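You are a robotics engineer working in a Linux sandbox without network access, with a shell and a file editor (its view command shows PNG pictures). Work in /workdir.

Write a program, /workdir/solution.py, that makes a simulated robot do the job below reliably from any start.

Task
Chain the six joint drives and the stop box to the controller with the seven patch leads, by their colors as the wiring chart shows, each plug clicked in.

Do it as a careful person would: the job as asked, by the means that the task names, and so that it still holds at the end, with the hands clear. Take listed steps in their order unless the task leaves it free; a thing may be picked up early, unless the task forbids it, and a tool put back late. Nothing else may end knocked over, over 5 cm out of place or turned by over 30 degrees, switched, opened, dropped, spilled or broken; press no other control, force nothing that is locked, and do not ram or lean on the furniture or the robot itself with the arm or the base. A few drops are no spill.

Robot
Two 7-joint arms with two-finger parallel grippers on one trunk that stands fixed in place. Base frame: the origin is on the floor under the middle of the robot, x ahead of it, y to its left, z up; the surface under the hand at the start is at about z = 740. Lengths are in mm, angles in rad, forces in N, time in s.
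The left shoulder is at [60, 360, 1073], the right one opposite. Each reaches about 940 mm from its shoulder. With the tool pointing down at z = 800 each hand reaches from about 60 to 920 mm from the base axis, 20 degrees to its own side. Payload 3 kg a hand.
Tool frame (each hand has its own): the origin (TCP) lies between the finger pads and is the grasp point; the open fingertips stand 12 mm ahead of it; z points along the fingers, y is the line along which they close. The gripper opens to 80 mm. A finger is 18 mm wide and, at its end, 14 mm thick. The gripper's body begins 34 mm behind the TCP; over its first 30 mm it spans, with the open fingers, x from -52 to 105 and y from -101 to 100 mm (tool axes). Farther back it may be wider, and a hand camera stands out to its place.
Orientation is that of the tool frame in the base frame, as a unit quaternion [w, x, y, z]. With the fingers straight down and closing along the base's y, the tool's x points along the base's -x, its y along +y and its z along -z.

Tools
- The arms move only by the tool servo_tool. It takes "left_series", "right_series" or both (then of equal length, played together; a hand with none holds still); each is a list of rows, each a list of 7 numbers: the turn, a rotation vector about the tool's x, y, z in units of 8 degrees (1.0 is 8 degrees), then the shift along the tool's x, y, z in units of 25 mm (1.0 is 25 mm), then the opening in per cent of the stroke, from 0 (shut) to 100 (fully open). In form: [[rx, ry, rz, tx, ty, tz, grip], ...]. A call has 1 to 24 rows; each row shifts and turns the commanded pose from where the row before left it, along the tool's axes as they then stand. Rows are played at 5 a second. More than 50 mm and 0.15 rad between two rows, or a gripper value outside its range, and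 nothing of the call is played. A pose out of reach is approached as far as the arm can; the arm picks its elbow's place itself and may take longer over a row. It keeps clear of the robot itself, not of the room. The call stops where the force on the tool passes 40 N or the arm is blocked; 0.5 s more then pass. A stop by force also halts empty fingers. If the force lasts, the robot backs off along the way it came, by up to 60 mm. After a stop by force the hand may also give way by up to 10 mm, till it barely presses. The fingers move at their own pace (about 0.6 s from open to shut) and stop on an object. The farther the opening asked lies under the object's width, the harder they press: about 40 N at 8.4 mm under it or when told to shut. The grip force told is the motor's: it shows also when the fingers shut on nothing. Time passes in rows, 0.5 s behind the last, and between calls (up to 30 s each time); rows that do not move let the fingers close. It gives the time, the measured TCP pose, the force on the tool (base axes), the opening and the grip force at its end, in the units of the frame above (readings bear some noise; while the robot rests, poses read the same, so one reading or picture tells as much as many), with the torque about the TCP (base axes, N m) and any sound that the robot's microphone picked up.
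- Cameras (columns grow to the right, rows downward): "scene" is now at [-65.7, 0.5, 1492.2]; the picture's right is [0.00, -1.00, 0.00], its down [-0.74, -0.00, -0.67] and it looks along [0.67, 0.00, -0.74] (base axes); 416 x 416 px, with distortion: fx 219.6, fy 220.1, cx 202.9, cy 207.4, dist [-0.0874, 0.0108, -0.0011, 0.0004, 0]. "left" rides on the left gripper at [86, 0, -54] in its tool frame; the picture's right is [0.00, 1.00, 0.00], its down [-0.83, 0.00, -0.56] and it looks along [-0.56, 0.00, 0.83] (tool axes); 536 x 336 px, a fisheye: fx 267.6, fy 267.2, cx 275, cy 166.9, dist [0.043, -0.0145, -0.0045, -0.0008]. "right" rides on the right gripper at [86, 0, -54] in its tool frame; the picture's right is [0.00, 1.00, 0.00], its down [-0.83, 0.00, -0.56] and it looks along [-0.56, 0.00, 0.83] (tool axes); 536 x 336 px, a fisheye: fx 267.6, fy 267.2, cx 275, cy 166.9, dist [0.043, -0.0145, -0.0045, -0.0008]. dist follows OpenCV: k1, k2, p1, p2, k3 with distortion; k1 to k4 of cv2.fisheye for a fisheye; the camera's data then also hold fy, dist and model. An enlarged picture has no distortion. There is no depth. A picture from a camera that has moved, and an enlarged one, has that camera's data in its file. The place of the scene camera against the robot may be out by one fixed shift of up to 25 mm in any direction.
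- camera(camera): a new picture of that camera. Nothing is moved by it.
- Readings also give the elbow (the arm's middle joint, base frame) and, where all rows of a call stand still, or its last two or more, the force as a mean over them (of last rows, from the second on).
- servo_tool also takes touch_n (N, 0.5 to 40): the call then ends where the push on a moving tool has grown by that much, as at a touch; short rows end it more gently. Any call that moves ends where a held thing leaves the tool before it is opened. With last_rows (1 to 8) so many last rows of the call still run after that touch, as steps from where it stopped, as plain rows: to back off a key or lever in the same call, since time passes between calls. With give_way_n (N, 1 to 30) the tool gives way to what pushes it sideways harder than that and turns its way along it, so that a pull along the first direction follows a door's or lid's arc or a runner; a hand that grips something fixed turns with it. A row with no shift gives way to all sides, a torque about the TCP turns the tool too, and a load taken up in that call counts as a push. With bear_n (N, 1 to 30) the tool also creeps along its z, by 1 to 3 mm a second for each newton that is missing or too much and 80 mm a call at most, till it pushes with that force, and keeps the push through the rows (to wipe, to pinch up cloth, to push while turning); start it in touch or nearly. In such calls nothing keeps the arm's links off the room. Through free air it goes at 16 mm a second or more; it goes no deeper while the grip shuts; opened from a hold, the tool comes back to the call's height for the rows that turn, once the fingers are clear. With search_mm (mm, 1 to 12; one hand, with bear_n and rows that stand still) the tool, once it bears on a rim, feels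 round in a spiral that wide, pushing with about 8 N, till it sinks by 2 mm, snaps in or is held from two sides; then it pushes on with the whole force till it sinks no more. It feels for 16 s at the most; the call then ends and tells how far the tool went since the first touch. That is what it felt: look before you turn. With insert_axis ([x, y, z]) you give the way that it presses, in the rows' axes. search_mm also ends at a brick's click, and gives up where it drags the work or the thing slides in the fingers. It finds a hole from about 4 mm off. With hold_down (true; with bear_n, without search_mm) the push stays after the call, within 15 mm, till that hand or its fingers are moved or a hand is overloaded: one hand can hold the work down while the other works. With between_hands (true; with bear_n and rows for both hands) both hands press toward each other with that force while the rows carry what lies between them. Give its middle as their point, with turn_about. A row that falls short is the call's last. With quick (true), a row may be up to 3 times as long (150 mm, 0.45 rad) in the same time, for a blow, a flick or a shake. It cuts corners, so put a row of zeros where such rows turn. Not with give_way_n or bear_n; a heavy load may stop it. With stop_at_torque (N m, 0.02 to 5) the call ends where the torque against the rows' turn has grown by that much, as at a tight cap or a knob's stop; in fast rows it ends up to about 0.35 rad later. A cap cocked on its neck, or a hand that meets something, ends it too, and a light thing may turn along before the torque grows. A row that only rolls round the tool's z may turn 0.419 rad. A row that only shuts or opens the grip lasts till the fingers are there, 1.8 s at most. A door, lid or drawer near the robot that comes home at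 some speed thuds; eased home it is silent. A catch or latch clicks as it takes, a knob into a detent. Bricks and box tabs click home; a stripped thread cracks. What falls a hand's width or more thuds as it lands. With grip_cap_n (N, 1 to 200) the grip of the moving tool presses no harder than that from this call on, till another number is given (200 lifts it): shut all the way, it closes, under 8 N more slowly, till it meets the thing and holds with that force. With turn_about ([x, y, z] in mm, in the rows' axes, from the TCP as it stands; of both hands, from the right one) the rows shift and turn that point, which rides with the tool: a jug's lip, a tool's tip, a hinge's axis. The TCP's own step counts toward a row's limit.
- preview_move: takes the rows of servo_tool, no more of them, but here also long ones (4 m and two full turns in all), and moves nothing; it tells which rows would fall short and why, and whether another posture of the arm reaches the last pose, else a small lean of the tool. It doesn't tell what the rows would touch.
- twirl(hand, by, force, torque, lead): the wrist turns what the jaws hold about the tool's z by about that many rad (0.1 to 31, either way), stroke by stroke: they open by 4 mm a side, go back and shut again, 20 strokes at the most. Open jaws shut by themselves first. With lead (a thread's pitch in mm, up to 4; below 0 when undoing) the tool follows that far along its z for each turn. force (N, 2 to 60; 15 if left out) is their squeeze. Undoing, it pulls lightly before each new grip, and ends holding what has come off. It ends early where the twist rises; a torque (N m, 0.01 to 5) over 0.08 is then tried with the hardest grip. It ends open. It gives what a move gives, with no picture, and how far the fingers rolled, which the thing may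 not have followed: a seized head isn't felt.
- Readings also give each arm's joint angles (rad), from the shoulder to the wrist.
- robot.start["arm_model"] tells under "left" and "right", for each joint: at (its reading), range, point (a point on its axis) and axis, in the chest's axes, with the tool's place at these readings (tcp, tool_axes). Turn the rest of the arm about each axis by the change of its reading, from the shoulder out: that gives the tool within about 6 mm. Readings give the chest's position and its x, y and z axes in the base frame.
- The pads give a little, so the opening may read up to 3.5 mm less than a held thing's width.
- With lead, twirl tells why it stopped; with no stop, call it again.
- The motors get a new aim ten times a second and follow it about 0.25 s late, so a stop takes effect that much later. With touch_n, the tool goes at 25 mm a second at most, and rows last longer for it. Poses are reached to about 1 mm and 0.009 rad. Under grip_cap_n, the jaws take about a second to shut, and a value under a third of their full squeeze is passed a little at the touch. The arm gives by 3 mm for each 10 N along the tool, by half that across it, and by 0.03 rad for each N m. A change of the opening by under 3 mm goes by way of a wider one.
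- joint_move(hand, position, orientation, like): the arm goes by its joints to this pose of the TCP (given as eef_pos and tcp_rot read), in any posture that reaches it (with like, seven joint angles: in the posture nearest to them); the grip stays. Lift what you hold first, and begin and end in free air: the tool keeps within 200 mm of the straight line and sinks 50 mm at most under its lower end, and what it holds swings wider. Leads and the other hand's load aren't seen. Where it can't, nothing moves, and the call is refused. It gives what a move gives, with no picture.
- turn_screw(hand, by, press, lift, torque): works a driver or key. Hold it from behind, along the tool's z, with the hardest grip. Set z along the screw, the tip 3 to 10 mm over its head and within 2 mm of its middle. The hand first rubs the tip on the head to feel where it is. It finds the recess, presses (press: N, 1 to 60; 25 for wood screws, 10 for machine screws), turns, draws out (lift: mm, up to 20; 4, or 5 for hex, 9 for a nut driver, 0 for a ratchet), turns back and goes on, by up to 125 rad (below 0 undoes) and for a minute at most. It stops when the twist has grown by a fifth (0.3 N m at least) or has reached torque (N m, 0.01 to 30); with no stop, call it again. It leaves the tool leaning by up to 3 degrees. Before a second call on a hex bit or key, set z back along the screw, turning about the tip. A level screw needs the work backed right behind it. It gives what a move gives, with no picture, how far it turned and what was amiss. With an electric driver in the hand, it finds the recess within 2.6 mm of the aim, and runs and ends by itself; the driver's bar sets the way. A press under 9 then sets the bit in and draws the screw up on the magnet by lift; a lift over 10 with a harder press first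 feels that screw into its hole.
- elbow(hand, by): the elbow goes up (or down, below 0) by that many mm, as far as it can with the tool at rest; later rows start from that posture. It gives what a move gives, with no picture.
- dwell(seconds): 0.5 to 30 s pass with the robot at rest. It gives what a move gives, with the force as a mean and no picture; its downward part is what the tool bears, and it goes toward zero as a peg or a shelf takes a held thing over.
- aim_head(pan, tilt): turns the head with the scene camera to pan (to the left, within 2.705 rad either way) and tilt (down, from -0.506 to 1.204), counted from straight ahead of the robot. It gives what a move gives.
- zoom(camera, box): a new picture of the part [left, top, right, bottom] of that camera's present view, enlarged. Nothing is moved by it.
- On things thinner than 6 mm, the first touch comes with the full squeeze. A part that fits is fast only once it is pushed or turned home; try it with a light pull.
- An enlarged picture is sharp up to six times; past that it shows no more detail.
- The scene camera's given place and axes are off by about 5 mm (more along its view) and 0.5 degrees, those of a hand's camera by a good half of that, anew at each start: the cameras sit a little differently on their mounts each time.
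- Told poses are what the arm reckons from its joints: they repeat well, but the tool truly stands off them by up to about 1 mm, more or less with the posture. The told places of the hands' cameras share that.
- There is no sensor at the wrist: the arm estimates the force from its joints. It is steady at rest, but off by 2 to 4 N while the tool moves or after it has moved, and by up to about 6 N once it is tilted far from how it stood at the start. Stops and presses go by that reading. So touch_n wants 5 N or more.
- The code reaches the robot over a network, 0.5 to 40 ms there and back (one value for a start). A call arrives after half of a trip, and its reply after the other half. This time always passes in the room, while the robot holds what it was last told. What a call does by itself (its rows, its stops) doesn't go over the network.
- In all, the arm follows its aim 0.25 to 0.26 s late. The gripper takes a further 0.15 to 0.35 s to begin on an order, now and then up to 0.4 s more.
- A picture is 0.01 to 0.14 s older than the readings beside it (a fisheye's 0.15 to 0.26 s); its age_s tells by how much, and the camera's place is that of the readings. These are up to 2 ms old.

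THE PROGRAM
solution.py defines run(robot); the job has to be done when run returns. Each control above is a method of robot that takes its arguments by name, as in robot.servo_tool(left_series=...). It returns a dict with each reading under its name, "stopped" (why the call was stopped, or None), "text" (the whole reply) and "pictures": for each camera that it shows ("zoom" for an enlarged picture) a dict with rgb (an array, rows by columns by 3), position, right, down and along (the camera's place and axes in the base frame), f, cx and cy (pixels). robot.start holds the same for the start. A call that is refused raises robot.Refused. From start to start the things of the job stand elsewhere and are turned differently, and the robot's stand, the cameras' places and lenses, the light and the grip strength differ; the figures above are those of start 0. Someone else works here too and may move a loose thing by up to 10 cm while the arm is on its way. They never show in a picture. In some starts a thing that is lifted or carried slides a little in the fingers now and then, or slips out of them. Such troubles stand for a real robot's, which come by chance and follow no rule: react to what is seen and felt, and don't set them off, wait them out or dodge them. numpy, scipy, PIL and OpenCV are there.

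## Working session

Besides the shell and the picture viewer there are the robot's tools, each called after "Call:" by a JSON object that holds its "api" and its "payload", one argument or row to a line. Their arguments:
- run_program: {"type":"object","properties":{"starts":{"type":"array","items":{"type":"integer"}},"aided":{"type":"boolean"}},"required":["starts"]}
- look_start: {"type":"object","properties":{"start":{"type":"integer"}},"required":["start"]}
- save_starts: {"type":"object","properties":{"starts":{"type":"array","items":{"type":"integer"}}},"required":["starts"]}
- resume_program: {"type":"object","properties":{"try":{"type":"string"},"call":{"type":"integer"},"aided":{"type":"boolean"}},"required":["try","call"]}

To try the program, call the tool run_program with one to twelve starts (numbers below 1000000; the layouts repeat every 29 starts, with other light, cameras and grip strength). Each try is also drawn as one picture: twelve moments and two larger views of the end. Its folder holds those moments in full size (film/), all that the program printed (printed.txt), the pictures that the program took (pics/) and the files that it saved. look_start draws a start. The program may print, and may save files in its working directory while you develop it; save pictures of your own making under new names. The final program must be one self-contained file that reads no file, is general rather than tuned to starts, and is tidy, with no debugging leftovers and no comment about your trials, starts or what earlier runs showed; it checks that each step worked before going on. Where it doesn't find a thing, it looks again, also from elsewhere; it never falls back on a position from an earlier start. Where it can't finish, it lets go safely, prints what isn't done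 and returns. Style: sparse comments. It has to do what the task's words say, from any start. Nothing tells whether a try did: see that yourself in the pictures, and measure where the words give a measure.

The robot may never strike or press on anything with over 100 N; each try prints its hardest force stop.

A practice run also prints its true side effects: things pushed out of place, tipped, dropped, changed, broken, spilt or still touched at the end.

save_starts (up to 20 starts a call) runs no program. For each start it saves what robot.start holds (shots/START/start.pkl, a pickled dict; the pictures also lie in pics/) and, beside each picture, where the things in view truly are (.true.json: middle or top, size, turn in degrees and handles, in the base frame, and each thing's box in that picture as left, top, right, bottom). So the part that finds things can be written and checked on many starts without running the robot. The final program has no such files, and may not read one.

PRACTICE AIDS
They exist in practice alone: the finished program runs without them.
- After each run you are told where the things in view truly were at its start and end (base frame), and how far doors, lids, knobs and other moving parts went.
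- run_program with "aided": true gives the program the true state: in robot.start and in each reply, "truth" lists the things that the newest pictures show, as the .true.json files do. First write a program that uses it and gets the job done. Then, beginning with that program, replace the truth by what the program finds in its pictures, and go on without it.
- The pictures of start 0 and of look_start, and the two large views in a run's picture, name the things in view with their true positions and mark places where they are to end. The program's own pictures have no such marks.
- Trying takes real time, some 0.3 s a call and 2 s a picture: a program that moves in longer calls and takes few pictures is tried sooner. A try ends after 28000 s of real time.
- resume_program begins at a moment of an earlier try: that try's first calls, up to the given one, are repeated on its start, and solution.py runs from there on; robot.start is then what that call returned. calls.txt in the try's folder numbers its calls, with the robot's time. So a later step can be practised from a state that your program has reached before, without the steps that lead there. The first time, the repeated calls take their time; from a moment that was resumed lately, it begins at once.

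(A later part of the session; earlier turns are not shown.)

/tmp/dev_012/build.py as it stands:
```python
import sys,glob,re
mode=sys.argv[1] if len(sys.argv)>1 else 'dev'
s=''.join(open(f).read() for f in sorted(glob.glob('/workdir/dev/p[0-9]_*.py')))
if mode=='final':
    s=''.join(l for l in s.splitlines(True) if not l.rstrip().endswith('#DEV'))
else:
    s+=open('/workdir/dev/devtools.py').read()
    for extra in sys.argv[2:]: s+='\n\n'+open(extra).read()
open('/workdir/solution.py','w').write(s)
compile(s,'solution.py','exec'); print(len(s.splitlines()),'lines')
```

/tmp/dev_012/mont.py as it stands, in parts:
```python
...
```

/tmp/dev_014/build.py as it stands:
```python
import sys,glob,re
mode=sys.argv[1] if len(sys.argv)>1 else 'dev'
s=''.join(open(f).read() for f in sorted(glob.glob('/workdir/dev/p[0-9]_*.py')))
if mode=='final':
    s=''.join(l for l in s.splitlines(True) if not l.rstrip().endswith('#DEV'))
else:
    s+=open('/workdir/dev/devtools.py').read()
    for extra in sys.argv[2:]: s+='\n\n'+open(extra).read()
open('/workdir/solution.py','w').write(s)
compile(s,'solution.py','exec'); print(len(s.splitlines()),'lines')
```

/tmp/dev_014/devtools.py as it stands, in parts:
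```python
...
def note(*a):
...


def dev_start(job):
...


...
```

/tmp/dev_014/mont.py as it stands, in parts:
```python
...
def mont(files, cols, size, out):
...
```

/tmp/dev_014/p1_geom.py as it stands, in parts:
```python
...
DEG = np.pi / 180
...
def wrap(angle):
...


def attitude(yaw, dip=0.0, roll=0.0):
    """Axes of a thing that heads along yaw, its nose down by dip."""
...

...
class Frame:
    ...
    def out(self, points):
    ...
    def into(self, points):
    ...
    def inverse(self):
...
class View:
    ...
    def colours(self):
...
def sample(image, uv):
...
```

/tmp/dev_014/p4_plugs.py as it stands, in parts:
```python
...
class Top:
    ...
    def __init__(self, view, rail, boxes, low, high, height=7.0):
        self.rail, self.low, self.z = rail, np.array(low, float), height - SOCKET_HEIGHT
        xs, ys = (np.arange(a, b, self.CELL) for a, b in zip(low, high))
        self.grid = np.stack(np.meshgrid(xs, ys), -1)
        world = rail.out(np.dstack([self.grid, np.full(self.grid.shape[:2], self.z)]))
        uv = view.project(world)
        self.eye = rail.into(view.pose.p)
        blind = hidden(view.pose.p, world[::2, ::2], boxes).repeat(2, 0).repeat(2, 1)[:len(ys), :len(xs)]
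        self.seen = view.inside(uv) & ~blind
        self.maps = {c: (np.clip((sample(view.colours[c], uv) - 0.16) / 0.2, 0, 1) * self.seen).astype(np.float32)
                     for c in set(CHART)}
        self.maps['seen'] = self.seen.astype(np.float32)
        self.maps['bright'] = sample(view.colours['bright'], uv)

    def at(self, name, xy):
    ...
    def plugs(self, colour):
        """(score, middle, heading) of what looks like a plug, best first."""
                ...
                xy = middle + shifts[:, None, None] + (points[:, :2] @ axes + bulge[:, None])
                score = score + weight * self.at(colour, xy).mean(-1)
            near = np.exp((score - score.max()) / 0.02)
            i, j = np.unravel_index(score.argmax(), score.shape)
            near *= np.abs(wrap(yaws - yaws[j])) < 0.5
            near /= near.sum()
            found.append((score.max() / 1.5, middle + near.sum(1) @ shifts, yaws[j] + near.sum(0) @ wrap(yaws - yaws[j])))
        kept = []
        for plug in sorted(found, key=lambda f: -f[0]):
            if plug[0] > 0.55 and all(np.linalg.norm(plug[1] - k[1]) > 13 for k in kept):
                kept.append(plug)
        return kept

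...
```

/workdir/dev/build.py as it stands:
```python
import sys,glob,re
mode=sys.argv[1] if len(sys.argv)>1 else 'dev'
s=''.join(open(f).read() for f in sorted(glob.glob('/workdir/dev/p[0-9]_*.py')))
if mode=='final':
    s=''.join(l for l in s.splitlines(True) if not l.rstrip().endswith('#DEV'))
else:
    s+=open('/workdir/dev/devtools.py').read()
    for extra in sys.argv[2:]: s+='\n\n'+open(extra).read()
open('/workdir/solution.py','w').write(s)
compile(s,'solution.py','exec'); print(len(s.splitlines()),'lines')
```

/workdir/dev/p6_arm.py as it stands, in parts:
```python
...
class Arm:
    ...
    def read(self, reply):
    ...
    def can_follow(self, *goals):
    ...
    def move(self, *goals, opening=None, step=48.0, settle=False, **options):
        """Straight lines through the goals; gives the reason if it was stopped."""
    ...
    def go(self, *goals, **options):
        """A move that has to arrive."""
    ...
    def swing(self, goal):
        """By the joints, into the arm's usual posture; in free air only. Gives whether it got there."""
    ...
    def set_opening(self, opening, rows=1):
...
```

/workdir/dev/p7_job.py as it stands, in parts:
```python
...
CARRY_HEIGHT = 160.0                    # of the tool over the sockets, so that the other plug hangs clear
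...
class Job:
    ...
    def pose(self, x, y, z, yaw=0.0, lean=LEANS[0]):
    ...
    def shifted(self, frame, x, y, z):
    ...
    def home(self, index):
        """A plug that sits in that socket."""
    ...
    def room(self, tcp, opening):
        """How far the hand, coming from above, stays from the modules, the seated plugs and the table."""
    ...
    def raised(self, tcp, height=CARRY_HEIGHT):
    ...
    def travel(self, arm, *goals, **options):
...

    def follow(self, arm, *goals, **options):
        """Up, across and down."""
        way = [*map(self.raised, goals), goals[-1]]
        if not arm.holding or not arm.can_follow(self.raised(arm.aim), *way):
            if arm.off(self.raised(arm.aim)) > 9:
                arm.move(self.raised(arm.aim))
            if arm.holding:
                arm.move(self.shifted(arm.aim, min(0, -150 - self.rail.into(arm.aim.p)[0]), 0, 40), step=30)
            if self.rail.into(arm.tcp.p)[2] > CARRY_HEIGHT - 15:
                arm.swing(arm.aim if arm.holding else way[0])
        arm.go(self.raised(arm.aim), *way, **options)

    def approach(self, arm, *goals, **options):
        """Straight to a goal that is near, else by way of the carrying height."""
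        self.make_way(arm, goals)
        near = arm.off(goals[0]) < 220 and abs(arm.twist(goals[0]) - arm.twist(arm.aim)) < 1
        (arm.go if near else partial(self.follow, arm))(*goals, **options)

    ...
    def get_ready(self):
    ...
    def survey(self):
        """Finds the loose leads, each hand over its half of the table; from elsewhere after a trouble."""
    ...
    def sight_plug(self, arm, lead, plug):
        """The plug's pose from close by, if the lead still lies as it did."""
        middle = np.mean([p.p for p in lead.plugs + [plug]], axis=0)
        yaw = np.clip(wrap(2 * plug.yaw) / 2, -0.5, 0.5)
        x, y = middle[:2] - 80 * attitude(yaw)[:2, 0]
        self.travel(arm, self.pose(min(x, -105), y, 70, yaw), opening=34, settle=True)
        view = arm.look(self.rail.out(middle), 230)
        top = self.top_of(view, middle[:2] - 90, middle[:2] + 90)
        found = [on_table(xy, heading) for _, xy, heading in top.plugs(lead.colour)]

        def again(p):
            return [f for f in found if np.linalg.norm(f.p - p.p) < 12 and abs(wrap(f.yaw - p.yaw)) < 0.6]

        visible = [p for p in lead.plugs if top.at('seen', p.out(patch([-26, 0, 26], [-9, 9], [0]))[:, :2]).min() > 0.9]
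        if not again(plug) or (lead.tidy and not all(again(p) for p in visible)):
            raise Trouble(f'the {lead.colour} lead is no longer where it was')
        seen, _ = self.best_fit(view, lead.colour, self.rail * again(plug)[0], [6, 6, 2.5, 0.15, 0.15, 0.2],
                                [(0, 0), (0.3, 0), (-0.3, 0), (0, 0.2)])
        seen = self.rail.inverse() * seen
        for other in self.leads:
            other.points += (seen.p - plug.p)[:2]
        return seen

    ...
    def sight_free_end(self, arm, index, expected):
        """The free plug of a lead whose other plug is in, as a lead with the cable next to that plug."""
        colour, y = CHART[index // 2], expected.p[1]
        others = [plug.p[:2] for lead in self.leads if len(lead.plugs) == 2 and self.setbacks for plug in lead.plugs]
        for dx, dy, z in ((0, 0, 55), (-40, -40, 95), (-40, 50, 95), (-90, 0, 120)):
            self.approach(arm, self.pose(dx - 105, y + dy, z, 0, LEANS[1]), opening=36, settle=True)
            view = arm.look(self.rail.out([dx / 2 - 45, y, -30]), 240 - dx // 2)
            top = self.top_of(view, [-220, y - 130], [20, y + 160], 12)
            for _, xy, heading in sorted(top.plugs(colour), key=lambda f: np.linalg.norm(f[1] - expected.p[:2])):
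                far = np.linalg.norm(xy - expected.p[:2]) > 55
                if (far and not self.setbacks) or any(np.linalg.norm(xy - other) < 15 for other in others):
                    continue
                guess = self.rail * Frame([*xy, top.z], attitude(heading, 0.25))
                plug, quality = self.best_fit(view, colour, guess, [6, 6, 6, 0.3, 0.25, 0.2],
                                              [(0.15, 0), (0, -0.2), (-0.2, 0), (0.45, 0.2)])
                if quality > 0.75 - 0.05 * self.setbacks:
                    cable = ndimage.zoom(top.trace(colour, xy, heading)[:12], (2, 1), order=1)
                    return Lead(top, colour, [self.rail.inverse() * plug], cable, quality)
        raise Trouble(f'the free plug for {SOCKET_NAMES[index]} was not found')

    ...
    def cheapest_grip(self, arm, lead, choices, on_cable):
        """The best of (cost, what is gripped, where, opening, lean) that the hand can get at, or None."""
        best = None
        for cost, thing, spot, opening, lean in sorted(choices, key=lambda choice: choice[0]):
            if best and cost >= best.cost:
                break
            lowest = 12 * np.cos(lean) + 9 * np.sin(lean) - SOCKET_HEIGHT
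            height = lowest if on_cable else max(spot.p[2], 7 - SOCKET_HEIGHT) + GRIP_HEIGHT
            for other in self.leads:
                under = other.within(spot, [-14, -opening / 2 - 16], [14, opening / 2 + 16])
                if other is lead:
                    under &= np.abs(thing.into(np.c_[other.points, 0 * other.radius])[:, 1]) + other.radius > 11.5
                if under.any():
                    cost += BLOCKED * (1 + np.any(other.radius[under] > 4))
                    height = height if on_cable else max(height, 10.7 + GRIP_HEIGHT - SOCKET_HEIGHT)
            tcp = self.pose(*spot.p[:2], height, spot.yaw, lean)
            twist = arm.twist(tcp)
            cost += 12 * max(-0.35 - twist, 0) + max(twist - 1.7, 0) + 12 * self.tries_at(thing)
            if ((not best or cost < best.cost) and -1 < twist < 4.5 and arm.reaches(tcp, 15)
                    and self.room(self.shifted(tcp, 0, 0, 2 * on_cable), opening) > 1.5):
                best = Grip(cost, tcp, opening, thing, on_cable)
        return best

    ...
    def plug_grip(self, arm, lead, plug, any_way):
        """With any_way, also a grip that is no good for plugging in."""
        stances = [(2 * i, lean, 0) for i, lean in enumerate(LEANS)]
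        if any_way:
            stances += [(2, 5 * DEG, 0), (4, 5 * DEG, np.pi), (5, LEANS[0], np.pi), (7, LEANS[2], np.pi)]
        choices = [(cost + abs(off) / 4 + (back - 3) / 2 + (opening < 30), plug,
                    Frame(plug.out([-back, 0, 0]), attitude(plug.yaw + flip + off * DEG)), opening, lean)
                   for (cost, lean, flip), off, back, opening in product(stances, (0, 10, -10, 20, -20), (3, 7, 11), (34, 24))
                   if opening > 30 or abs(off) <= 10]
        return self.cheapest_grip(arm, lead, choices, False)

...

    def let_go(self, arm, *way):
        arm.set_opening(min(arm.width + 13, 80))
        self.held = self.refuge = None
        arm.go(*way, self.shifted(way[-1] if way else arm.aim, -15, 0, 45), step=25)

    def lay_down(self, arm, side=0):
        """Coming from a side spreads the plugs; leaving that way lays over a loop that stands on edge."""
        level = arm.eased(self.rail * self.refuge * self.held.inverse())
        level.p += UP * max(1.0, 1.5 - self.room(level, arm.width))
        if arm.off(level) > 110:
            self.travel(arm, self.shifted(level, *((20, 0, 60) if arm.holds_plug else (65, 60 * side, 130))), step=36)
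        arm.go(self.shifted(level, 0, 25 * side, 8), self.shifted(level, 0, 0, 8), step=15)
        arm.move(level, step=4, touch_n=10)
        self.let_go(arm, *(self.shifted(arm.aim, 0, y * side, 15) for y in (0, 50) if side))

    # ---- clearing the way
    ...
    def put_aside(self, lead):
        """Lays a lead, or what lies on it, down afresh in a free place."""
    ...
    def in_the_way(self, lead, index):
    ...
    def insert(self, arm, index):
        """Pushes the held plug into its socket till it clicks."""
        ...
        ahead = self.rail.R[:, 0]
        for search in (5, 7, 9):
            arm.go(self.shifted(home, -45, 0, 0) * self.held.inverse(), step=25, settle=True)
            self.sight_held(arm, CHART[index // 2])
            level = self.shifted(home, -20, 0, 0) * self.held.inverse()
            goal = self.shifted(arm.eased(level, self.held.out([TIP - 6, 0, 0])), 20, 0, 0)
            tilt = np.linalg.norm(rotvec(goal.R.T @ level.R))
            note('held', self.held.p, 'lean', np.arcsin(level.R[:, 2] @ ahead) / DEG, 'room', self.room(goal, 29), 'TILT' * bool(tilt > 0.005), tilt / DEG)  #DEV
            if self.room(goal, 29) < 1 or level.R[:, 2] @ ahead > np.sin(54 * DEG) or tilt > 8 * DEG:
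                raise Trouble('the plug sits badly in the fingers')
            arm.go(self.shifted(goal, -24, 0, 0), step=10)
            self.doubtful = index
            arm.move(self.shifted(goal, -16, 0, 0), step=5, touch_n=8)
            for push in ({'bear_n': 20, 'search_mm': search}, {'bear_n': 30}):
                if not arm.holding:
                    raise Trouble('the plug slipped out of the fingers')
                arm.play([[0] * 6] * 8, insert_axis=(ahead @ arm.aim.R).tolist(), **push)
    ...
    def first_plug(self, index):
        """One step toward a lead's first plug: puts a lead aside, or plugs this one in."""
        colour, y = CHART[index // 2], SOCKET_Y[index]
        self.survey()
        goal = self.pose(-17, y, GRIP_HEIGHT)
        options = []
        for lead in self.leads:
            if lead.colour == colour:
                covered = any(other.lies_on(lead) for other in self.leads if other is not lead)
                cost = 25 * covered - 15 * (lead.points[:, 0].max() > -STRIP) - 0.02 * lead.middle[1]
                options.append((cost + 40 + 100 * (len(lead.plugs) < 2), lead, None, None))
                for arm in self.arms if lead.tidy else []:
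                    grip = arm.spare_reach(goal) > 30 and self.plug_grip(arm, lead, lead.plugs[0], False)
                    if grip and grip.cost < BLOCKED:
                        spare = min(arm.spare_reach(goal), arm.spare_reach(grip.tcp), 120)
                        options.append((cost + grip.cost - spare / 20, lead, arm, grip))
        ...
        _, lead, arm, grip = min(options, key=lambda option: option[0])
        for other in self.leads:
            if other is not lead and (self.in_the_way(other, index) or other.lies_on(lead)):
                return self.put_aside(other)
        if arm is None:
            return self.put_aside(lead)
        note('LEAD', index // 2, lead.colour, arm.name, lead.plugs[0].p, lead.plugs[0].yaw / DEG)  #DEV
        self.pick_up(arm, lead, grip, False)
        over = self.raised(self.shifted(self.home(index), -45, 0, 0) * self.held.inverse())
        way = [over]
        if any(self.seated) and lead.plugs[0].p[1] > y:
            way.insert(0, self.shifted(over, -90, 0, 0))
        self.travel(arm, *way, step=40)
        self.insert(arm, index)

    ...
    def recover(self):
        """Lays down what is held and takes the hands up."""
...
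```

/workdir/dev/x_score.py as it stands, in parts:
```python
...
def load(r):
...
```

View /tmp/a.png

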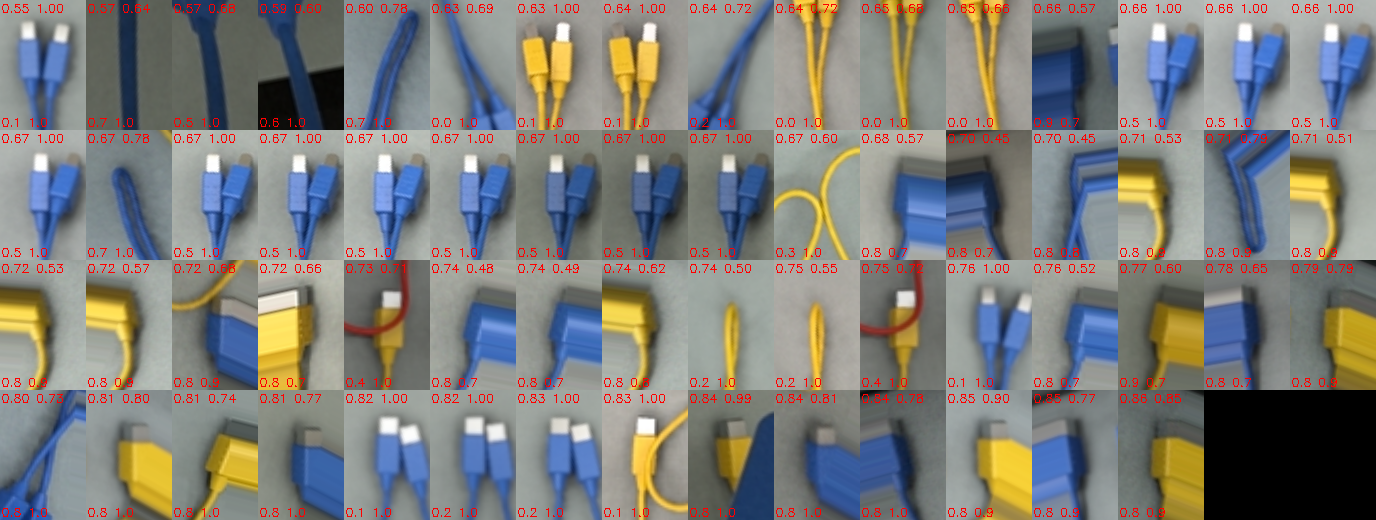

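```bash
cd /workdir; cat > dev/ed.py <<'E'
A='/workdir/dev/p6_arm.py'; J='/workdir/dev/p7_job.py'; P='/workdir/dev/p4_plugs.py'; L='/workdir/dev/p5_leads.py'
def sub(path,a,b):
    s=open(path).read(); assert s.count(a)==1,(a,s.count(a)); open(path,'w').write(s.replace(a,b))
E
python3 - <<'E'
exec(open('/workdir/dev/ed.py').read())
sub(P,'''        self.maps['seen'] = self.seen.astype(np.float32)
        self.maps['bright'] = sample(view.colours['bright'], uv)
''','''        self.maps['any'] = np.max(list(self.maps.values()), axis=0)
        self.maps['seen'] = self.seen.astype(np.float32)
''')
sub(P,'''        for plug in sorted(found, key=lambda f: -f[0]):
            if plug[0] > 0.55 and all(np.linalg.norm(plug[1] - k[1]) > 13 for k in kept):
                kept.append(plug)
''','''        for score, middle, heading in sorted(found, key=lambda f: -f[0]):
            xy = middle + (parts[0][0] @ attitude(heading).T)[:, :2]
            filled = self.at('any', xy).sum() > 0.82 * self.at('seen', xy).sum()
            if score > 0.55 and filled and all(np.linalg.norm(middle - other[1]) > 13 for other in kept):
                kept.append((score, middle, heading))
''')
sub(J,'''            self.survey()
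            for other in self.leads:
                if len(other.plugs) == 2 and self.in_the_way(other, index):
''','''            self.survey()
            self.leads = [lead for lead in self.leads if len(lead.plugs) == 2]
            for other in self.leads:
                if self.in_the_way(other, index):
''')
sub(J,'''        others = [plug.p[:2] for lead in self.leads if len(lead.plugs) == 2 and self.setbacks for plug in lead.plugs]
''','''        others = [plug.p[:2] for lead in self.leads if self.setbacks for plug in lead.plugs]
''')
sub(J,'''        yaw = np.clip(wrap(2 * plug.yaw) / 2, -0.5, 0.5)
        x, y = middle[:2] - 80 * attitude(yaw)[:2, 0]
        self.travel(arm, self.pose(min(x, -105), y, 70, yaw), opening=34, settle=True)
''','''        self.travel(arm, self.pose(min(middle[0] - 80, -105), middle[1], 70), opening=34, settle=True)
''')
sub(J,'''cost += 12 * max(-0.35 - twist, 0)''','''cost += 18 * max(-0.3 - twist, 0)''')
sub(J,'''                    Frame(plug.out([-back, 0, 0]), attitude(plug.yaw + flip + off * DEG)), opening, lean)
                   for (cost, lean, flip), off, back, opening in product(stances, (0, 10, -10, 20, -20), (3, 7, 11), (34, 24))
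''','''                    Frame(plug.out([-back - 4 * lean, 0, 0]), attitude(plug.yaw + flip + off * DEG)), opening, lean)
                   for (cost, lean, flip), off, back, opening in product(stances, (0, 10, -10, 20, -20), (2, 6, 10), (34, 24))
''')
sub(J,'''(back - 3) / 2''','''(back - 2) / 2''')
sub(J,'''            if self.room(goal, 29) < 1 or''','''            if self.room(goal, 29) < 0.5 or''')
s=open(J).read()
i=s.index('    def follow(self'); j=s.index('    def approach(self')
s=s[:i]+'''    def follow(self, arm, *goals, then=(), **options):
        """Up, across and down, in a posture that also reaches the poses to come."""
        way = [*map(self.raised, goals), goals[-1]]
        if not arm.holding or not arm.can_follow(self.raised(arm.aim), *way, *then):
            if arm.off(self.raised(arm.aim)) > 9:
                arm.move(self.raised(arm.aim))
            if arm.holding:
                x, y, _ = self.rail.into(arm.aim.p)
                arm.move(Frame(self.rail.out([min(x, -150), y, CARRY_HEIGHT + 40]), way[0].R), step=30)
            if self.rail.into(arm.tcp.p)[2] > CARRY_HEIGHT - 15:
                arm.swing(arm.aim if arm.holding else way[0])
        arm.go(self.raised(arm.aim), *way, **options)

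'''+s[j:]
open(J,'w').write(s)
sub(J,'''        over = self.raised(self.shifted(self.home(index), -45, 0, 0) * self.held.inverse())
''','''        inserted = self.home(index) * self.held.inverse()
        over = self.raised(self.shifted(inserted, -45, 0, 0))
''')
sub(J,'''        self.travel(arm, *way, step=40)
''','''        self.travel(arm, *way, then=[self.shifted(inserted, x, 0, 0) for x in (-45, 15)], step=40)
''')
sub(J,'''    def let_go(self, arm, *way):
        arm.set_opening(min(arm.width + 13, 80))
''','''    def let_go(self, arm, *way):
        arm.set_opening(60 if way else min(arm.width + 13, 80))
''')
sub(J,'''        self.let_go(arm, *(self.shifted(arm.aim, 0, y * side, 15) for y in (0, 50) if side))
''','''        self.let_go(arm, *(self.shifted(arm.aim, 0, y * side, 12) for y in (0, 75, 50) if side))
''')
E
grep -n "bright" dev/p*.py
cat > dev/t_edge.py <<'E'
def run(robot):
    job = Job(robot)
    dev_start(job)
    job.get_ready()
    for k in range(4):
        job.survey()
        odd = [l for l in job.leads if not l.tidy or np.linalg.norm(l.plugs[0].p - l.plugs[1].p) < 36]
        if not odd:
            break
        try:
            job.put_aside(odd[0])
        except Trouble as t:
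            note('TROUBLE', t); job.setbacks += 1; job.recover()
    print(k, len(job.leads))
E
python3 dev/build.py dev dev/t_edge.py
```

```text
dev/p3_rail.py:6:    """Per lead colour, how strongly each pixel shows it; and brightness against the table's."""
dev/p3_rail.py:18:    maps = {'bright': rgb.mean(2) / level}
dev/p3_rail.py:55:        maps = {'yellow': 1 - plain, 'white': np.clip((m['bright'] - 0.85) * 5, 0, 1) * plain,
dev/p3_rail.py:56:                'dark': np.clip((0.68 - m['bright']) * 6, 0, 1), 'pale': np.clip((m['bright'] - 0.5) * 6, 0, 1) * plain}
dev/p3_rail.py:84:    """Edges of a socket's hole and of its frame, with the sign of each step in brightness."""
1441 lines
```

```bash
cd /workdir; python3 - <<'E'
exec(open('/workdir/dev/ed.py').read())
sub(J,"y * side, 12) for","y * side, 15) for")
E
python3 dev/build.py dev dev/t_edge.py
```

```text
1441 lines
```

Call:
{"api": "run_program", "payload": {
  "starts": [111,140,169,198,114,143,172,167]
}}

```text
start 111: the program ran to its end; ended at 96 s after 58 calls; force stops 0; side effects: none; picture: runs/016_start111/film.png
truly, at the start (base frame, mm): red patch lead middle [522.0, 17.0, 743.0]; red plug middle [576.0, 63.0, 747.0], turned -70.0 degrees; red plug middle [594.0, 28.0, 747.0], turned -63.0 degrees; blue patch lead middle [615.0, 240.0, 743.0]; blue plug middle [684.0, 266.0, 747.0], turned -89.0 degrees; blue plug middle [685.0, 216.0, 747.0], turned -89.0 degrees; blue patch lead middle [624.0, -117.0, 743.0]; blue plug middle [672.0, -62.0, 747.0], turned -61.0 degrees; blue plug middle [697.0, -105.0, 747.0], turned -61.0 degrees; blue patch lead middle [568.0, -297.0, 763.0]; blue plug middle [631.0, -327.0, 754.0], turned 156.0 degrees; blue plug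 middle [619.0, -340.0, 749.0], turned -35.0 degrees; yellow patch lead middle [519.0, 320.0, 743.0]; yellow plug middle [581.0, 360.0, 747.0], turned -78.0 degrees; yellow plug middle [592.0, 311.0, 747.0], turned -78.0 degrees; yellow patch lead middle [582.0, 116.0, 743.0]
truly, at the end (base frame, mm): red patch lead middle [522.0, 17.0, 743.0]; red plug middle [576.0, 63.0, 747.0], turned -70.0 degrees; red plug middle [594.0, 28.0, 747.0], turned -63.0 degrees; blue patch lead middle [615.0, 240.0, 743.0]; blue plug middle [684.0, 266.0, 747.0], turned -89.0 degrees; blue plug middle [685.0, 216.0, 747.0], turned -89.0 degrees; blue patch lead middle [624.0, -117.0, 743.0]; blue plug middle [672.0, -62.0, 747.0], turned -61.0 degrees; blue plug middle [697.0, -105.0, 747.0], turned -61.0 degrees; blue patch lead middle [415.0, -252.0, 743.0]; blue plug middle [484.0, -223.0, 747.0], turned -89.0 degrees; blue plug middle [482.0, -292.0, 747.0], turned -102.0 degrees; yellow patch lead middle [519.0, 320.0, 743.0]; yellow plug middle [581.0, 360.0, 747.0], turned -78.0 degrees; yellow plug middle [592.0, 311.0, 747.0], turned -78.0 degrees; yellow patch lead middle [582.0, 116.0, 743.0]
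2 7

start 140: the program ran to its end; ended at 92 s after 59 calls; force stops 0; side effects: none; picture: runs/016_start140/film.png
truly, at the start (base frame, mm): red patch lead middle [522.0, 18.0, 743.0]; red plug middle [576.0, 64.0, 747.0], turned -70.0 degrees; red plug middle [594.0, 28.0, 747.0], turned -63.0 degrees; blue patch lead middle [615.0, 240.0, 743.0]; blue plug middle [684.0, 266.0, 747.0], turned -89.0 degrees; blue plug middle [685.0, 216.0, 747.0], turned -89.0 degrees; blue patch lead middle [624.0, -117.0, 743.0]; blue plug middle [672.0, -61.0, 747.0], turned -61.0 degrees; blue plug middle [697.0, -105.0, 747.0], turned -60.0 degrees; blue patch lead middle [568.0, -297.0, 763.0]; blue plug middle [631.0, -327.0, 754.0], turned 156.0 degrees; blue plug middle [619.0, -339.0, 749.0], turned -35.0 degrees; yellow patch lead middle [518.0, 320.0, 743.0]; yellow plug middle [581.0, 360.0, 747.0], turned -78.0 degrees; yellow plug middle [592.0, 311.0, 747.0], turned -78.0 degrees; yellow patch lead middle [582.0, 116.0, 743.0]
truly, at the end (base frame, mm): red patch lead middle [522.0, 18.0, 743.0]; red plug middle [576.0, 64.0, 747.0], turned -70.0 degrees; red plug middle [594.0, 28.0, 747.0], turned -63.0 degrees; blue patch lead middle [615.0, 240.0, 743.0]; blue plug middle [684.0, 266.0, 747.0], turned -89.0 degrees; blue plug middle [685.0, 216.0, 747.0], turned -89.0 degrees; blue patch lead middle [624.0, -117.0, 743.0]; blue plug middle [672.0, -61.0, 747.0], turned -61.0 degrees; blue plug middle [697.0, -105.0, 747.0], turned -60.0 degrees; blue patch lead middle [420.0, -252.0, 743.0]; blue plug middle [488.0, -222.0, 747.0], turned -88.0 degrees; blue plug middle [490.0, -285.0, 747.0], turned -97.0 degrees; yellow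 patch lead middle [518.0, 320.0, 743.0]; yellow plug middle [581.0, 360.0, 747.0], turned -78.0 degrees; yellow plug middle [592.0, 311.0, 747.0], turned -78.0 degrees; yellow patch lead middle [582.0, 116.0, 743.0]
2 7

start 169: the program ran to its end; ended at 92 s after 58 calls; force stops 0; side effects: none; picture: runs/016_start169/film.png
truly, at the start (base frame, mm): red patch lead middle [522.0, 17.0, 743.0]; red plug middle [576.0, 63.0, 747.0], turned -70.0 degrees; red plug middle [594.0, 28.0, 747.0], turned -63.0 degrees; blue patch lead middle [615.0, 240.0, 743.0]; blue plug middle [684.0, 266.0, 747.0], turned -89.0 degrees; blue plug middle [685.0, 216.0, 747.0], turned -89.0 degrees; blue patch lead middle [624.0, -117.0, 743.0]; blue plug middle [672.0, -62.0, 747.0], turned -61.0 degrees; blue plug middle [697.0, -105.0, 747.0], turned -61.0 degrees; blue patch lead middle [568.0, -297.0, 763.0]; blue plug middle [631.0, -327.0, 754.0], turned 156.0 degrees; blue plug middle [619.0, -340.0, 749.0], turned -35.0 degrees; yellow patch lead middle [519.0, 320.0, 743.0]; yellow plug middle [581.0, 360.0, 747.0], turned -78.0 degrees; yellow plug middle [592.0, 311.0, 747.0], turned -78.0 degrees; yellow patch lead middle [582.0, 116.0, 743.0]
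truly, at the end (base frame, mm): red patch lead middle [522.0, 17.0, 743.0]; red plug middle [576.0, 63.0, 747.0], turned -70.0 degrees; red plug middle [594.0, 28.0, 747.0], turned -63.0 degrees; blue patch lead middle [615.0, 240.0, 743.0]; blue plug middle [684.0, 266.0, 747.0], turned -89.0 degrees; blue plug middle [685.0, 216.0, 747.0], turned -89.0 degrees; blue patch lead middle [624.0, -117.0, 743.0]; blue plug middle [672.0, -62.0, 747.0], turned -61.0 degrees; blue plug middle [697.0, -105.0, 747.0], turned -61.0 degrees; blue patch lead middle [417.0, -250.0, 743.0]; blue plug middle [484.0, -220.0, 747.0], turned -87.0 degrees; blue plug middle [488.0, -281.0, 747.0], turned -94.0 degrees; yellow patch lead middle [519.0, 320.0, 743.0]; yellow plug middle [581.0, 360.0, 747.0], turned -78.0 degrees; yellow plug middle [592.0, 311.0, 747.0], turned -78.0 degrees; yellow patch lead middle [582.0, 116.0, 743.0]
2 7

start 198: the program ran to its end; ended at 64 s after 37 calls; force stops 0; side effects: none; picture: runs/016_start198/film.png
truly, at the start (base frame, mm): red patch lead middle [522.0, 17.0, 743.0]; red plug middle [576.0, 63.0, 747.0], turned -70.0 degrees; red plug middle [594.0, 28.0, 747.0], turned -63.0 degrees; blue patch lead middle [615.0, 240.0, 743.0]; blue plug middle [684.0, 266.0, 747.0], turned -89.0 degrees; blue plug middle [685.0, 216.0, 747.0], turned -89.0 degrees; blue patch lead middle [624.0, -117.0, 743.0]; blue plug middle [672.0, -62.0, 747.0], turned -61.0 degrees; blue plug middle [697.0, -105.0, 747.0], turned -61.0 degrees; blue patch lead middle [568.0, -297.0, 763.0]; blue plug middle [631.0, -327.0, 754.0], turned 156.0 degrees; blue plug middle [619.0, -340.0, 749.0], turned -35.0 degrees; yellow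 patch lead middle [519.0, 320.0, 743.0]; yellow plug middle [581.0, 360.0, 747.0], turned -78.0 degrees; yellow plug middle [592.0, 311.0, 747.0], turned -78.0 degrees; yellow patch lead middle [582.0, 116.0, 743.0]
truly, at the end (base frame, mm): red patch lead middle [522.0, 17.0, 743.0]; red plug middle [576.0, 63.0, 747.0], turned -70.0 degrees; red plug middle [594.0, 28.0, 747.0], turned -63.0 degrees; blue patch lead middle [615.0, 240.0, 743.0]; blue plug middle [684.0, 266.0, 747.0], turned -89.0 degrees; blue plug middle [685.0, 216.0, 747.0], turned -89.0 degrees; blue patch lead middle [624.0, -117.0, 743.0]; blue plug middle [672.0, -62.0, 747.0], turned -61.0 degrees; blue plug middle [697.0, -105.0, 747.0], turned -61.0 degrees; blue patch lead middle [423.0, -241.0, 743.0]; blue plug middle [501.0, -223.0, 747.0], turned -87.0 degrees; blue plug middle [483.0, -273.0, 747.0], turned -99.0 degrees; yellow patch lead middle [519.0, 320.0, 743.0]; yellow plug middle [581.0, 360.0, 747.0], turned -78.0 degrees; yellow plug middle [592.0, 311.0, 747.0], turned -78.0 degrees; yellow patch lead middle [582.0, 116.0, 743.0]
1 7

start 114: the program ran to its end; ended at 127 s after 85 calls; force stops 0; side effects: none; picture: runs/016_start114/film.png
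truly, at the start (base frame, mm): red patch lead middle [622.0, 76.0, 743.0]; red plug middle [694.0, 102.0, 747.0], turned -97.0 degrees; red plug middle [688.0, 52.0, 747.0], turned -97.0 degrees; blue patch lead middle [524.0, 268.0, 743.0]; blue plug middle [596.0, 282.0, 747.0], turned -99.0 degrees; blue plug middle [589.0, 232.0, 747.0], turned -99.0 degrees; blue patch lead middle [513.0, -50.0, 743.0]; blue plug middle [579.0, -16.0, 747.0], turned -82.0 degrees; blue plug middle [585.0, -65.0, 747.0], turned -82.0 degrees; blue patch lead middle [577.0, -214.0, 745.0]; blue plug middle [647.0, -229.0, 748.0], turned -122.0 degrees; blue plug middle [626.0, -269.0, 747.0], turned -118.0 degrees; yellow patch lead middle [526.0, 391.0, 743.0]; yellow plug middle [600.0, 384.0, 747.0], turned -116.0 degrees; yellow plug middle [578.0, 339.0, 747.0], turned -116.0 degrees; yellow patch lead middle [549.0, 140.0, 743.0]
truly, at the end (base frame, mm): red patch lead middle [622.0, 76.0, 743.0]; red plug middle [694.0, 102.0, 747.0], turned -97.0 degrees; red plug middle [688.0, 52.0, 747.0], turned -97.0 degrees; blue patch lead middle [524.0, 268.0, 743.0]; blue plug middle [596.0, 282.0, 747.0], turned -99.0 degrees; blue plug middle [589.0, 232.0, 747.0], turned -99.0 degrees; blue patch lead middle [438.0, 21.0, 743.0]; blue plug middle [512.0, 44.0, 747.0], turned -92.0 degrees; blue plug middle [500.0, -25.0, 747.0], turned -106.0 degrees; blue patch lead middle [586.0, -184.0, 763.0]; blue plug middle [639.0, -226.0, 755.0], turned 143.0 degrees; blue plug middle [609.0, -248.0, 749.0], turned -65.0 degrees; yellow patch lead middle [526.0, 391.0, 743.0]; yellow plug middle [600.0, 384.0, 747.0], turned -116.0 degrees; yellow plug middle [578.0, 339.0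, 747.0], turned -116.0 degrees; yellow patch lead middle [549.0, 140.0, 743.0]
3 8

start 143: the program ran to its end; ended at 32 s after 20 calls; force stops 0; side effects: none; picture: runs/016_start143/film.png
truly, at the start (base frame, mm): red patch lead middle [622.0, 76.0, 743.0]; red plug middle [694.0, 102.0, 747.0], turned -97.0 degrees; red plug middle [688.0, 53.0, 747.0], turned -97.0 degrees; blue patch lead middle [524.0, 268.0, 743.0]; blue plug middle [596.0, 282.0, 747.0], turned -99.0 degrees; blue plug middle [589.0, 233.0, 747.0], turned -99.0 degrees; blue patch lead middle [513.0, -50.0, 743.0]; blue plug middle [579.0, -16.0, 747.0], turned -82.0 degrees; blue plug middle [585.0, -65.0, 747.0], turned -82.0 degrees; blue patch lead middle [577.0, -214.0, 745.0]; blue plug middle [647.0, -229.0, 748.0], turned -122.0 degrees; blue plug middle [626.0, -268.0, 747.0], turned -118.0 degrees; yellow patch lead middle [526.0, 391.0, 743.0]; yellow plug middle [600.0, 384.0, 747.0], turned -116.0 degrees; yellow plug middle [578.0, 339.0, 747.0], turned -116.0 degrees; yellow patch lead middle [549.0, 140.0, 743.0]
truly, at the end (base frame, mm): red patch lead middle [622.0, 76.0, 743.0]; red plug middle [694.0, 102.0, 747.0], turned -97.0 degrees; red plug middle [688.0, 53.0, 747.0], turned -97.0 degrees; blue patch lead middle [524.0, 268.0, 743.0]; blue plug middle [596.0, 282.0, 747.0], turned -99.0 degrees; blue plug middle [589.0, 233.0, 747.0], turned -99.0 degrees; blue patch lead middle [513.0, -50.0, 743.0]; blue plug middle [579.0, -16.0, 747.0], turned -82.0 degrees; blue plug middle [585.0, -65.0, 747.0], turned -82.0 degrees; blue patch lead middle [577.0, -214.0, 745.0]; blue plug middle [647.0, -229.0, 748.0], turned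 -122.0 degrees; blue plug middle [626.0, -268.0, 747.0], turned -118.0 degrees; yellow patch lead middle [526.0, 391.0, 743.0]; yellow plug middle [600.0, 384.0, 747.0], turned -116.0 degrees; yellow plug middle [578.0, 339.0, 747.0], turned -116.0 degrees; yellow patch lead middle [549.0, 140.0, 743.0]
0 7

start 172: the program ran to its end; ended at 32 s after 20 calls; force stops 0; side effects: none; picture: runs/016_start172/film.png
truly, at the start (base frame, mm): red patch lead middle [622.0, 76.0, 743.0]; red plug middle [694.0, 102.0, 747.0], turned -97.0 degrees; red plug middle [688.0, 52.0, 747.0], turned -97.0 degrees; blue patch lead middle [524.0, 268.0, 743.0]; blue plug middle [596.0, 282.0, 747.0], turned -99.0 degrees; blue plug middle [589.0, 232.0, 747.0], turned -99.0 degrees; blue patch lead middle [513.0, -50.0, 743.0]; blue plug middle [579.0, -16.0, 747.0], turned -82.0 degrees; blue plug middle [585.0, -65.0, 747.0], turned -82.0 degrees; blue patch lead middle [577.0, -214.0, 745.0]; blue plug middle [647.0, -229.0, 748.0], turned -122.0 degrees; blue plug middle [626.0, -269.0, 747.0], turned -118.0 degrees; yellow patch lead middle [526.0, 391.0, 743.0]; yellow plug middle [600.0, 384.0, 747.0], turned -116.0 degrees; yellow plug middle [578.0, 339.0, 747.0], turned -116.0 degrees; yellow patch lead middle [549.0, 140.0, 743.0]
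truly, at the end (base frame, mm): red patch lead middle [622.0, 76.0, 743.0]; red plug middle [694.0, 102.0, 747.0], turned -97.0 degrees; red plug middle [688.0, 52.0, 747.0], turned -97.0 degrees; blue patch lead middle [524.0, 268.0, 743.0]; blue plug middle [596.0, 282.0, 747.0], turned -99.0 degrees; blue plug middle [589.0, 232.0, 747.0], turned -99.0 degrees; blue patch lead middle [513.0, -50.0, 743.0]; blue plug middle [579.0, -16.0, 747.0], turned -82.0 degrees; blue plug middle [585.0, -65.0, 747.0], turned -82.0 degrees; blue patch lead middle [577.0, -214.0, 745.0]; blue plug middle [647.0, -229.0, 748.0], turned -122.0 degrees; blue plug middle [626.0, -269.0, 747.0], turned -118.0 degrees; yellow patch lead middle [526.0, 391.0, 743.0]; yellow plug middle [600.0, 384.0, 747.0], turned -116.0 degrees; yellow plug middle [578.0, 339.0, 747.0], turned -116.0 degrees; yellow patch lead middle [549.0, 140.0, 743.0]
0 7

start 167: the program ran to its end; ended at 67 s after 41 calls; force stops 0; side effects: none; picture: runs/016_start167/film.png
truly, at the start (base frame, mm): red patch lead middle [673.0, 13.0, 743.0]; red plug middle [741.0, 40.0, 747.0], turned -88.0 degrees; red plug middle [742.0, -10.0, 747.0], turned -88.0 degrees; blue patch lead middle [549.0, 224.0, 743.0]; blue plug middle [616.0, 216.0, 747.0], turned -117.0 degrees; blue plug middle [613.0, 189.0, 747.0], turned -101.0 degrees; blue patch lead middle [561.0, -119.0, 743.0]; blue plug middle [619.0, -74.0, 747.0], turned -72.0 degrees; blue plug middle [635.0, -122.0, 747.0], turned -72.0 degrees; blue patch lead middle [582.0, -270.0, 743.0]; blue plug middle [654.0, -287.0, 747.0], turned -123.0 degrees; blue plug middle [627.0, -329.0, 747.0], turned -122.0 degrees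; yellow patch lead middle [563.0, 293.0, 743.0]; yellow plug middle [626.0, 336.0, 747.0], turned -74.0 degrees; yellow plug middle [634.0, 289.0, 747.0], turned -72.0 degrees; yellow patch lead middle [668.0, 155.0, 743.0]
truly, at the end (base frame, mm): red patch lead middle [673.0, 13.0, 743.0]; red plug middle [741.0, 40.0, 747.0], turned -88.0 degrees; red plug middle [742.0, -10.0, 747.0], turned -88.0 degrees; blue patch lead middle [495.0, 168.0, 743.0]; blue plug middle [565.0, 195.0, 747.0], turned -87.0 degrees; blue plug middle [564.0, 145.0, 747.0], turned -88.0 degrees; blue patch lead middle [561.0, -119.0, 743.0]; blue plug middle [619.0, -74.0, 747.0], turned -72.0 degrees; blue plug middle [635.0, -122.0, 747.0], turned -72.0 degrees; blue patch lead middle [582.0, -270.0, 743.0]; blue plug middle [654.0, -287.0, 747.0], turned -123.0 degrees; blue plug middle [627.0, -329.0, 747.0], turned -122.0 degrees; yellow patch lead middle [563.0, 293.0, 743.0]; yellow plug middle [626.0, 336.0, 747.0], turned -74.0 degrees; yellow plug middle [634.0, 289.0, 747.0], turned -72.0 degrees; yellow patch lead middle [668.0, 155.0, 743.0]
1 7
```

```bash
cd /workdir; for r in 111 140 198 114 143; do echo == $r; grep -E "survey|PARK|TROUBLE|LEAD|  to|thud" runs/016_start$r/log.txt | sed -E 's/ +/ /g; s/([0-9])\.[0-9]+/\1/g' | cut -c1-210; done; python3 - <<'E'
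import cv2,numpy as np,glob,pickle
def views(r):
    v=pickle.load(open(f'runs/{r}/views.pkl','rb'))
    fs=sorted(f for f in glob.glob(f'runs/{r}/pics/*.png') if '/000_' not in f)
    return [f for x,f in zip(v,fs) if x['arm']=='right' and x['tcp'][0][2]>1100]
import sys; sys.path.insert(0,'dev')
from mont import mont
mont(views('016_start111')[:3]+views('016_start140')[1:2]+views('016_start114')[:4],4,350,'/tmp/a.png')
E
```

```text
== 111
[ 32] survey 8 y2(-165,-2,13) b2(-62,-95,1) y2(-102,-207,10) r2(-166,-299,21) b2(-70,-424,30) y2(-107,-521,29) b1H(-123,-695,-30) over: []
[ 32] PARK blue right [-163 -671 -45. ] 147 cable 14
[ 44] to [-260. -629. -45.]
[ 59] survey 10 y2(-165,-2,12) b2(-63,-96,0) y2(-102,-207,10) r2(-166,-299,21) b2(-70,-424,30) y2(-107,-521,29) b2(-262,-589,-11) over: []
[ 59] PARK blue left [-310 -578 -45. ] 162 cable 14
[ 77] to [-260. -584 -45. ]
[ 95] survey 12 y2(-165,-2,13) b2(-63,-95,1) y2(-102,-207,10) r2(-166,-299,21) b2(-70,-424,30) y2(-107,-521,29) b2(-261,-584,1) over: []
== 140
[ 31] survey 8 y2(-163,-1,13) b2(-61,-95,1) y2(-101,-206,10) r2(-170,-300,21) b2(-74,-425,30) y2(-111,-522,30) b1H(-127,-696,-30) over: []
[ 31] PARK blue right [-165 -673 -45. ] 148 cable 15
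[ 42] to [-260. -629. -45.]
[ 58] survey 10 y2(-163,-1,13) b2(-61,-95,1) y2(-101,-206,10) r2(-170,-300,21) b2(-74,-425,30) y2(-110,-521,30) b2(-259,-583,-10) over: []
[ 58] PARK blue left [-259 -583 -45. ] -10 5
[ 74] to [-260. -583 -45. ]
[ 91] survey 13 y2(-163,-1,13) b2(-61,-95,1) y2(-101,-207,10) r2(-170,-300,21) b2(-74,-425,30) y2(-110,-521,30) b2(-261,-584,2) over: []
== 198
[ 32] survey 8 y2(-164,-2,14) b2(-61,-96,0) y2(-100,-207,11) r2(-168,-299,21) b2(-72,-425,30) y2(-108,-521,30) b1H(-123,-695,-30) over: []
[ 32] PARK blue right [-164 -671 -45. ] 148 cable 14
[ 48] to [-260. -629. -45.]
[ 63] survey 10 y2(-164,-2,14) b2(-61,-96,0) y2(-100,-207,11) r2(-169,-300,21) b2(-72,-425,30) y2(-108,-521,30) b2(-245,-585,2) over: []
== 114
[ 31] survey 8 y2(-145,21,-25) b2(-148,-81,-8) y2(-124,-203,-5) r2(-51,-264,-5) b2(-166,-380,9) y2(-98,-482,16) b2(-97,-593,-31) over: []
[ 31] PARK yellow right [ -98 -482 -45. ] 15 5
[ 47] to [-275. -511 -45. ]
[ 62] survey 11 y2(-145,21,-25) b2(-148,-81,-8) y2(-124,-203,-5) r2(-52,-265,-6) b2(-167,-381,10) b1?(-103,-593,-38) y2(-276,-513,0) over: []
[ 62] PARK blue right [-102 -592 -45. ] -37 0
[ 71] TROUBLE the fingers met something on their way down
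[ 81] survey 14 y2(-145,22,-26) b2(-149,-81,-8) y2(-125,-203,-6) r2(-51,-263,-5) b2(-167,-380,9) b1?(-104,-592,-37) y2(-277,-512,1) over: [('blue', 'blue')]
[ 81] PARK blue left [-166 -379 -45. ] 9 0
[ 97] to [-230. -316 -45. ]
[ 114] survey 17 y2(-145,21,-26) b2(-149,-81,-9) y2(-125,-203,-6) r2(-51,-263,-5) b2(-234,-320,-1) b1?(-135,-611,-65) y2(-276,-512,1) b1?(-104,-592,-37) over: []
[ 114] PARK blue right [-187 -505 -45. ] 116 cable 26
[ 124] TROUBLE the fingers did not get a good hold
== 143
[ 31] survey 8 y2(-144,22,-25) b2(-148,-80,-9) y2(-124,-202,-5) r2(-47,-260,-4) b2(-164,-377,10) y2(-96,-480,15) b2(-95,-591,-32) over: [('blue', 'yellow')]
```

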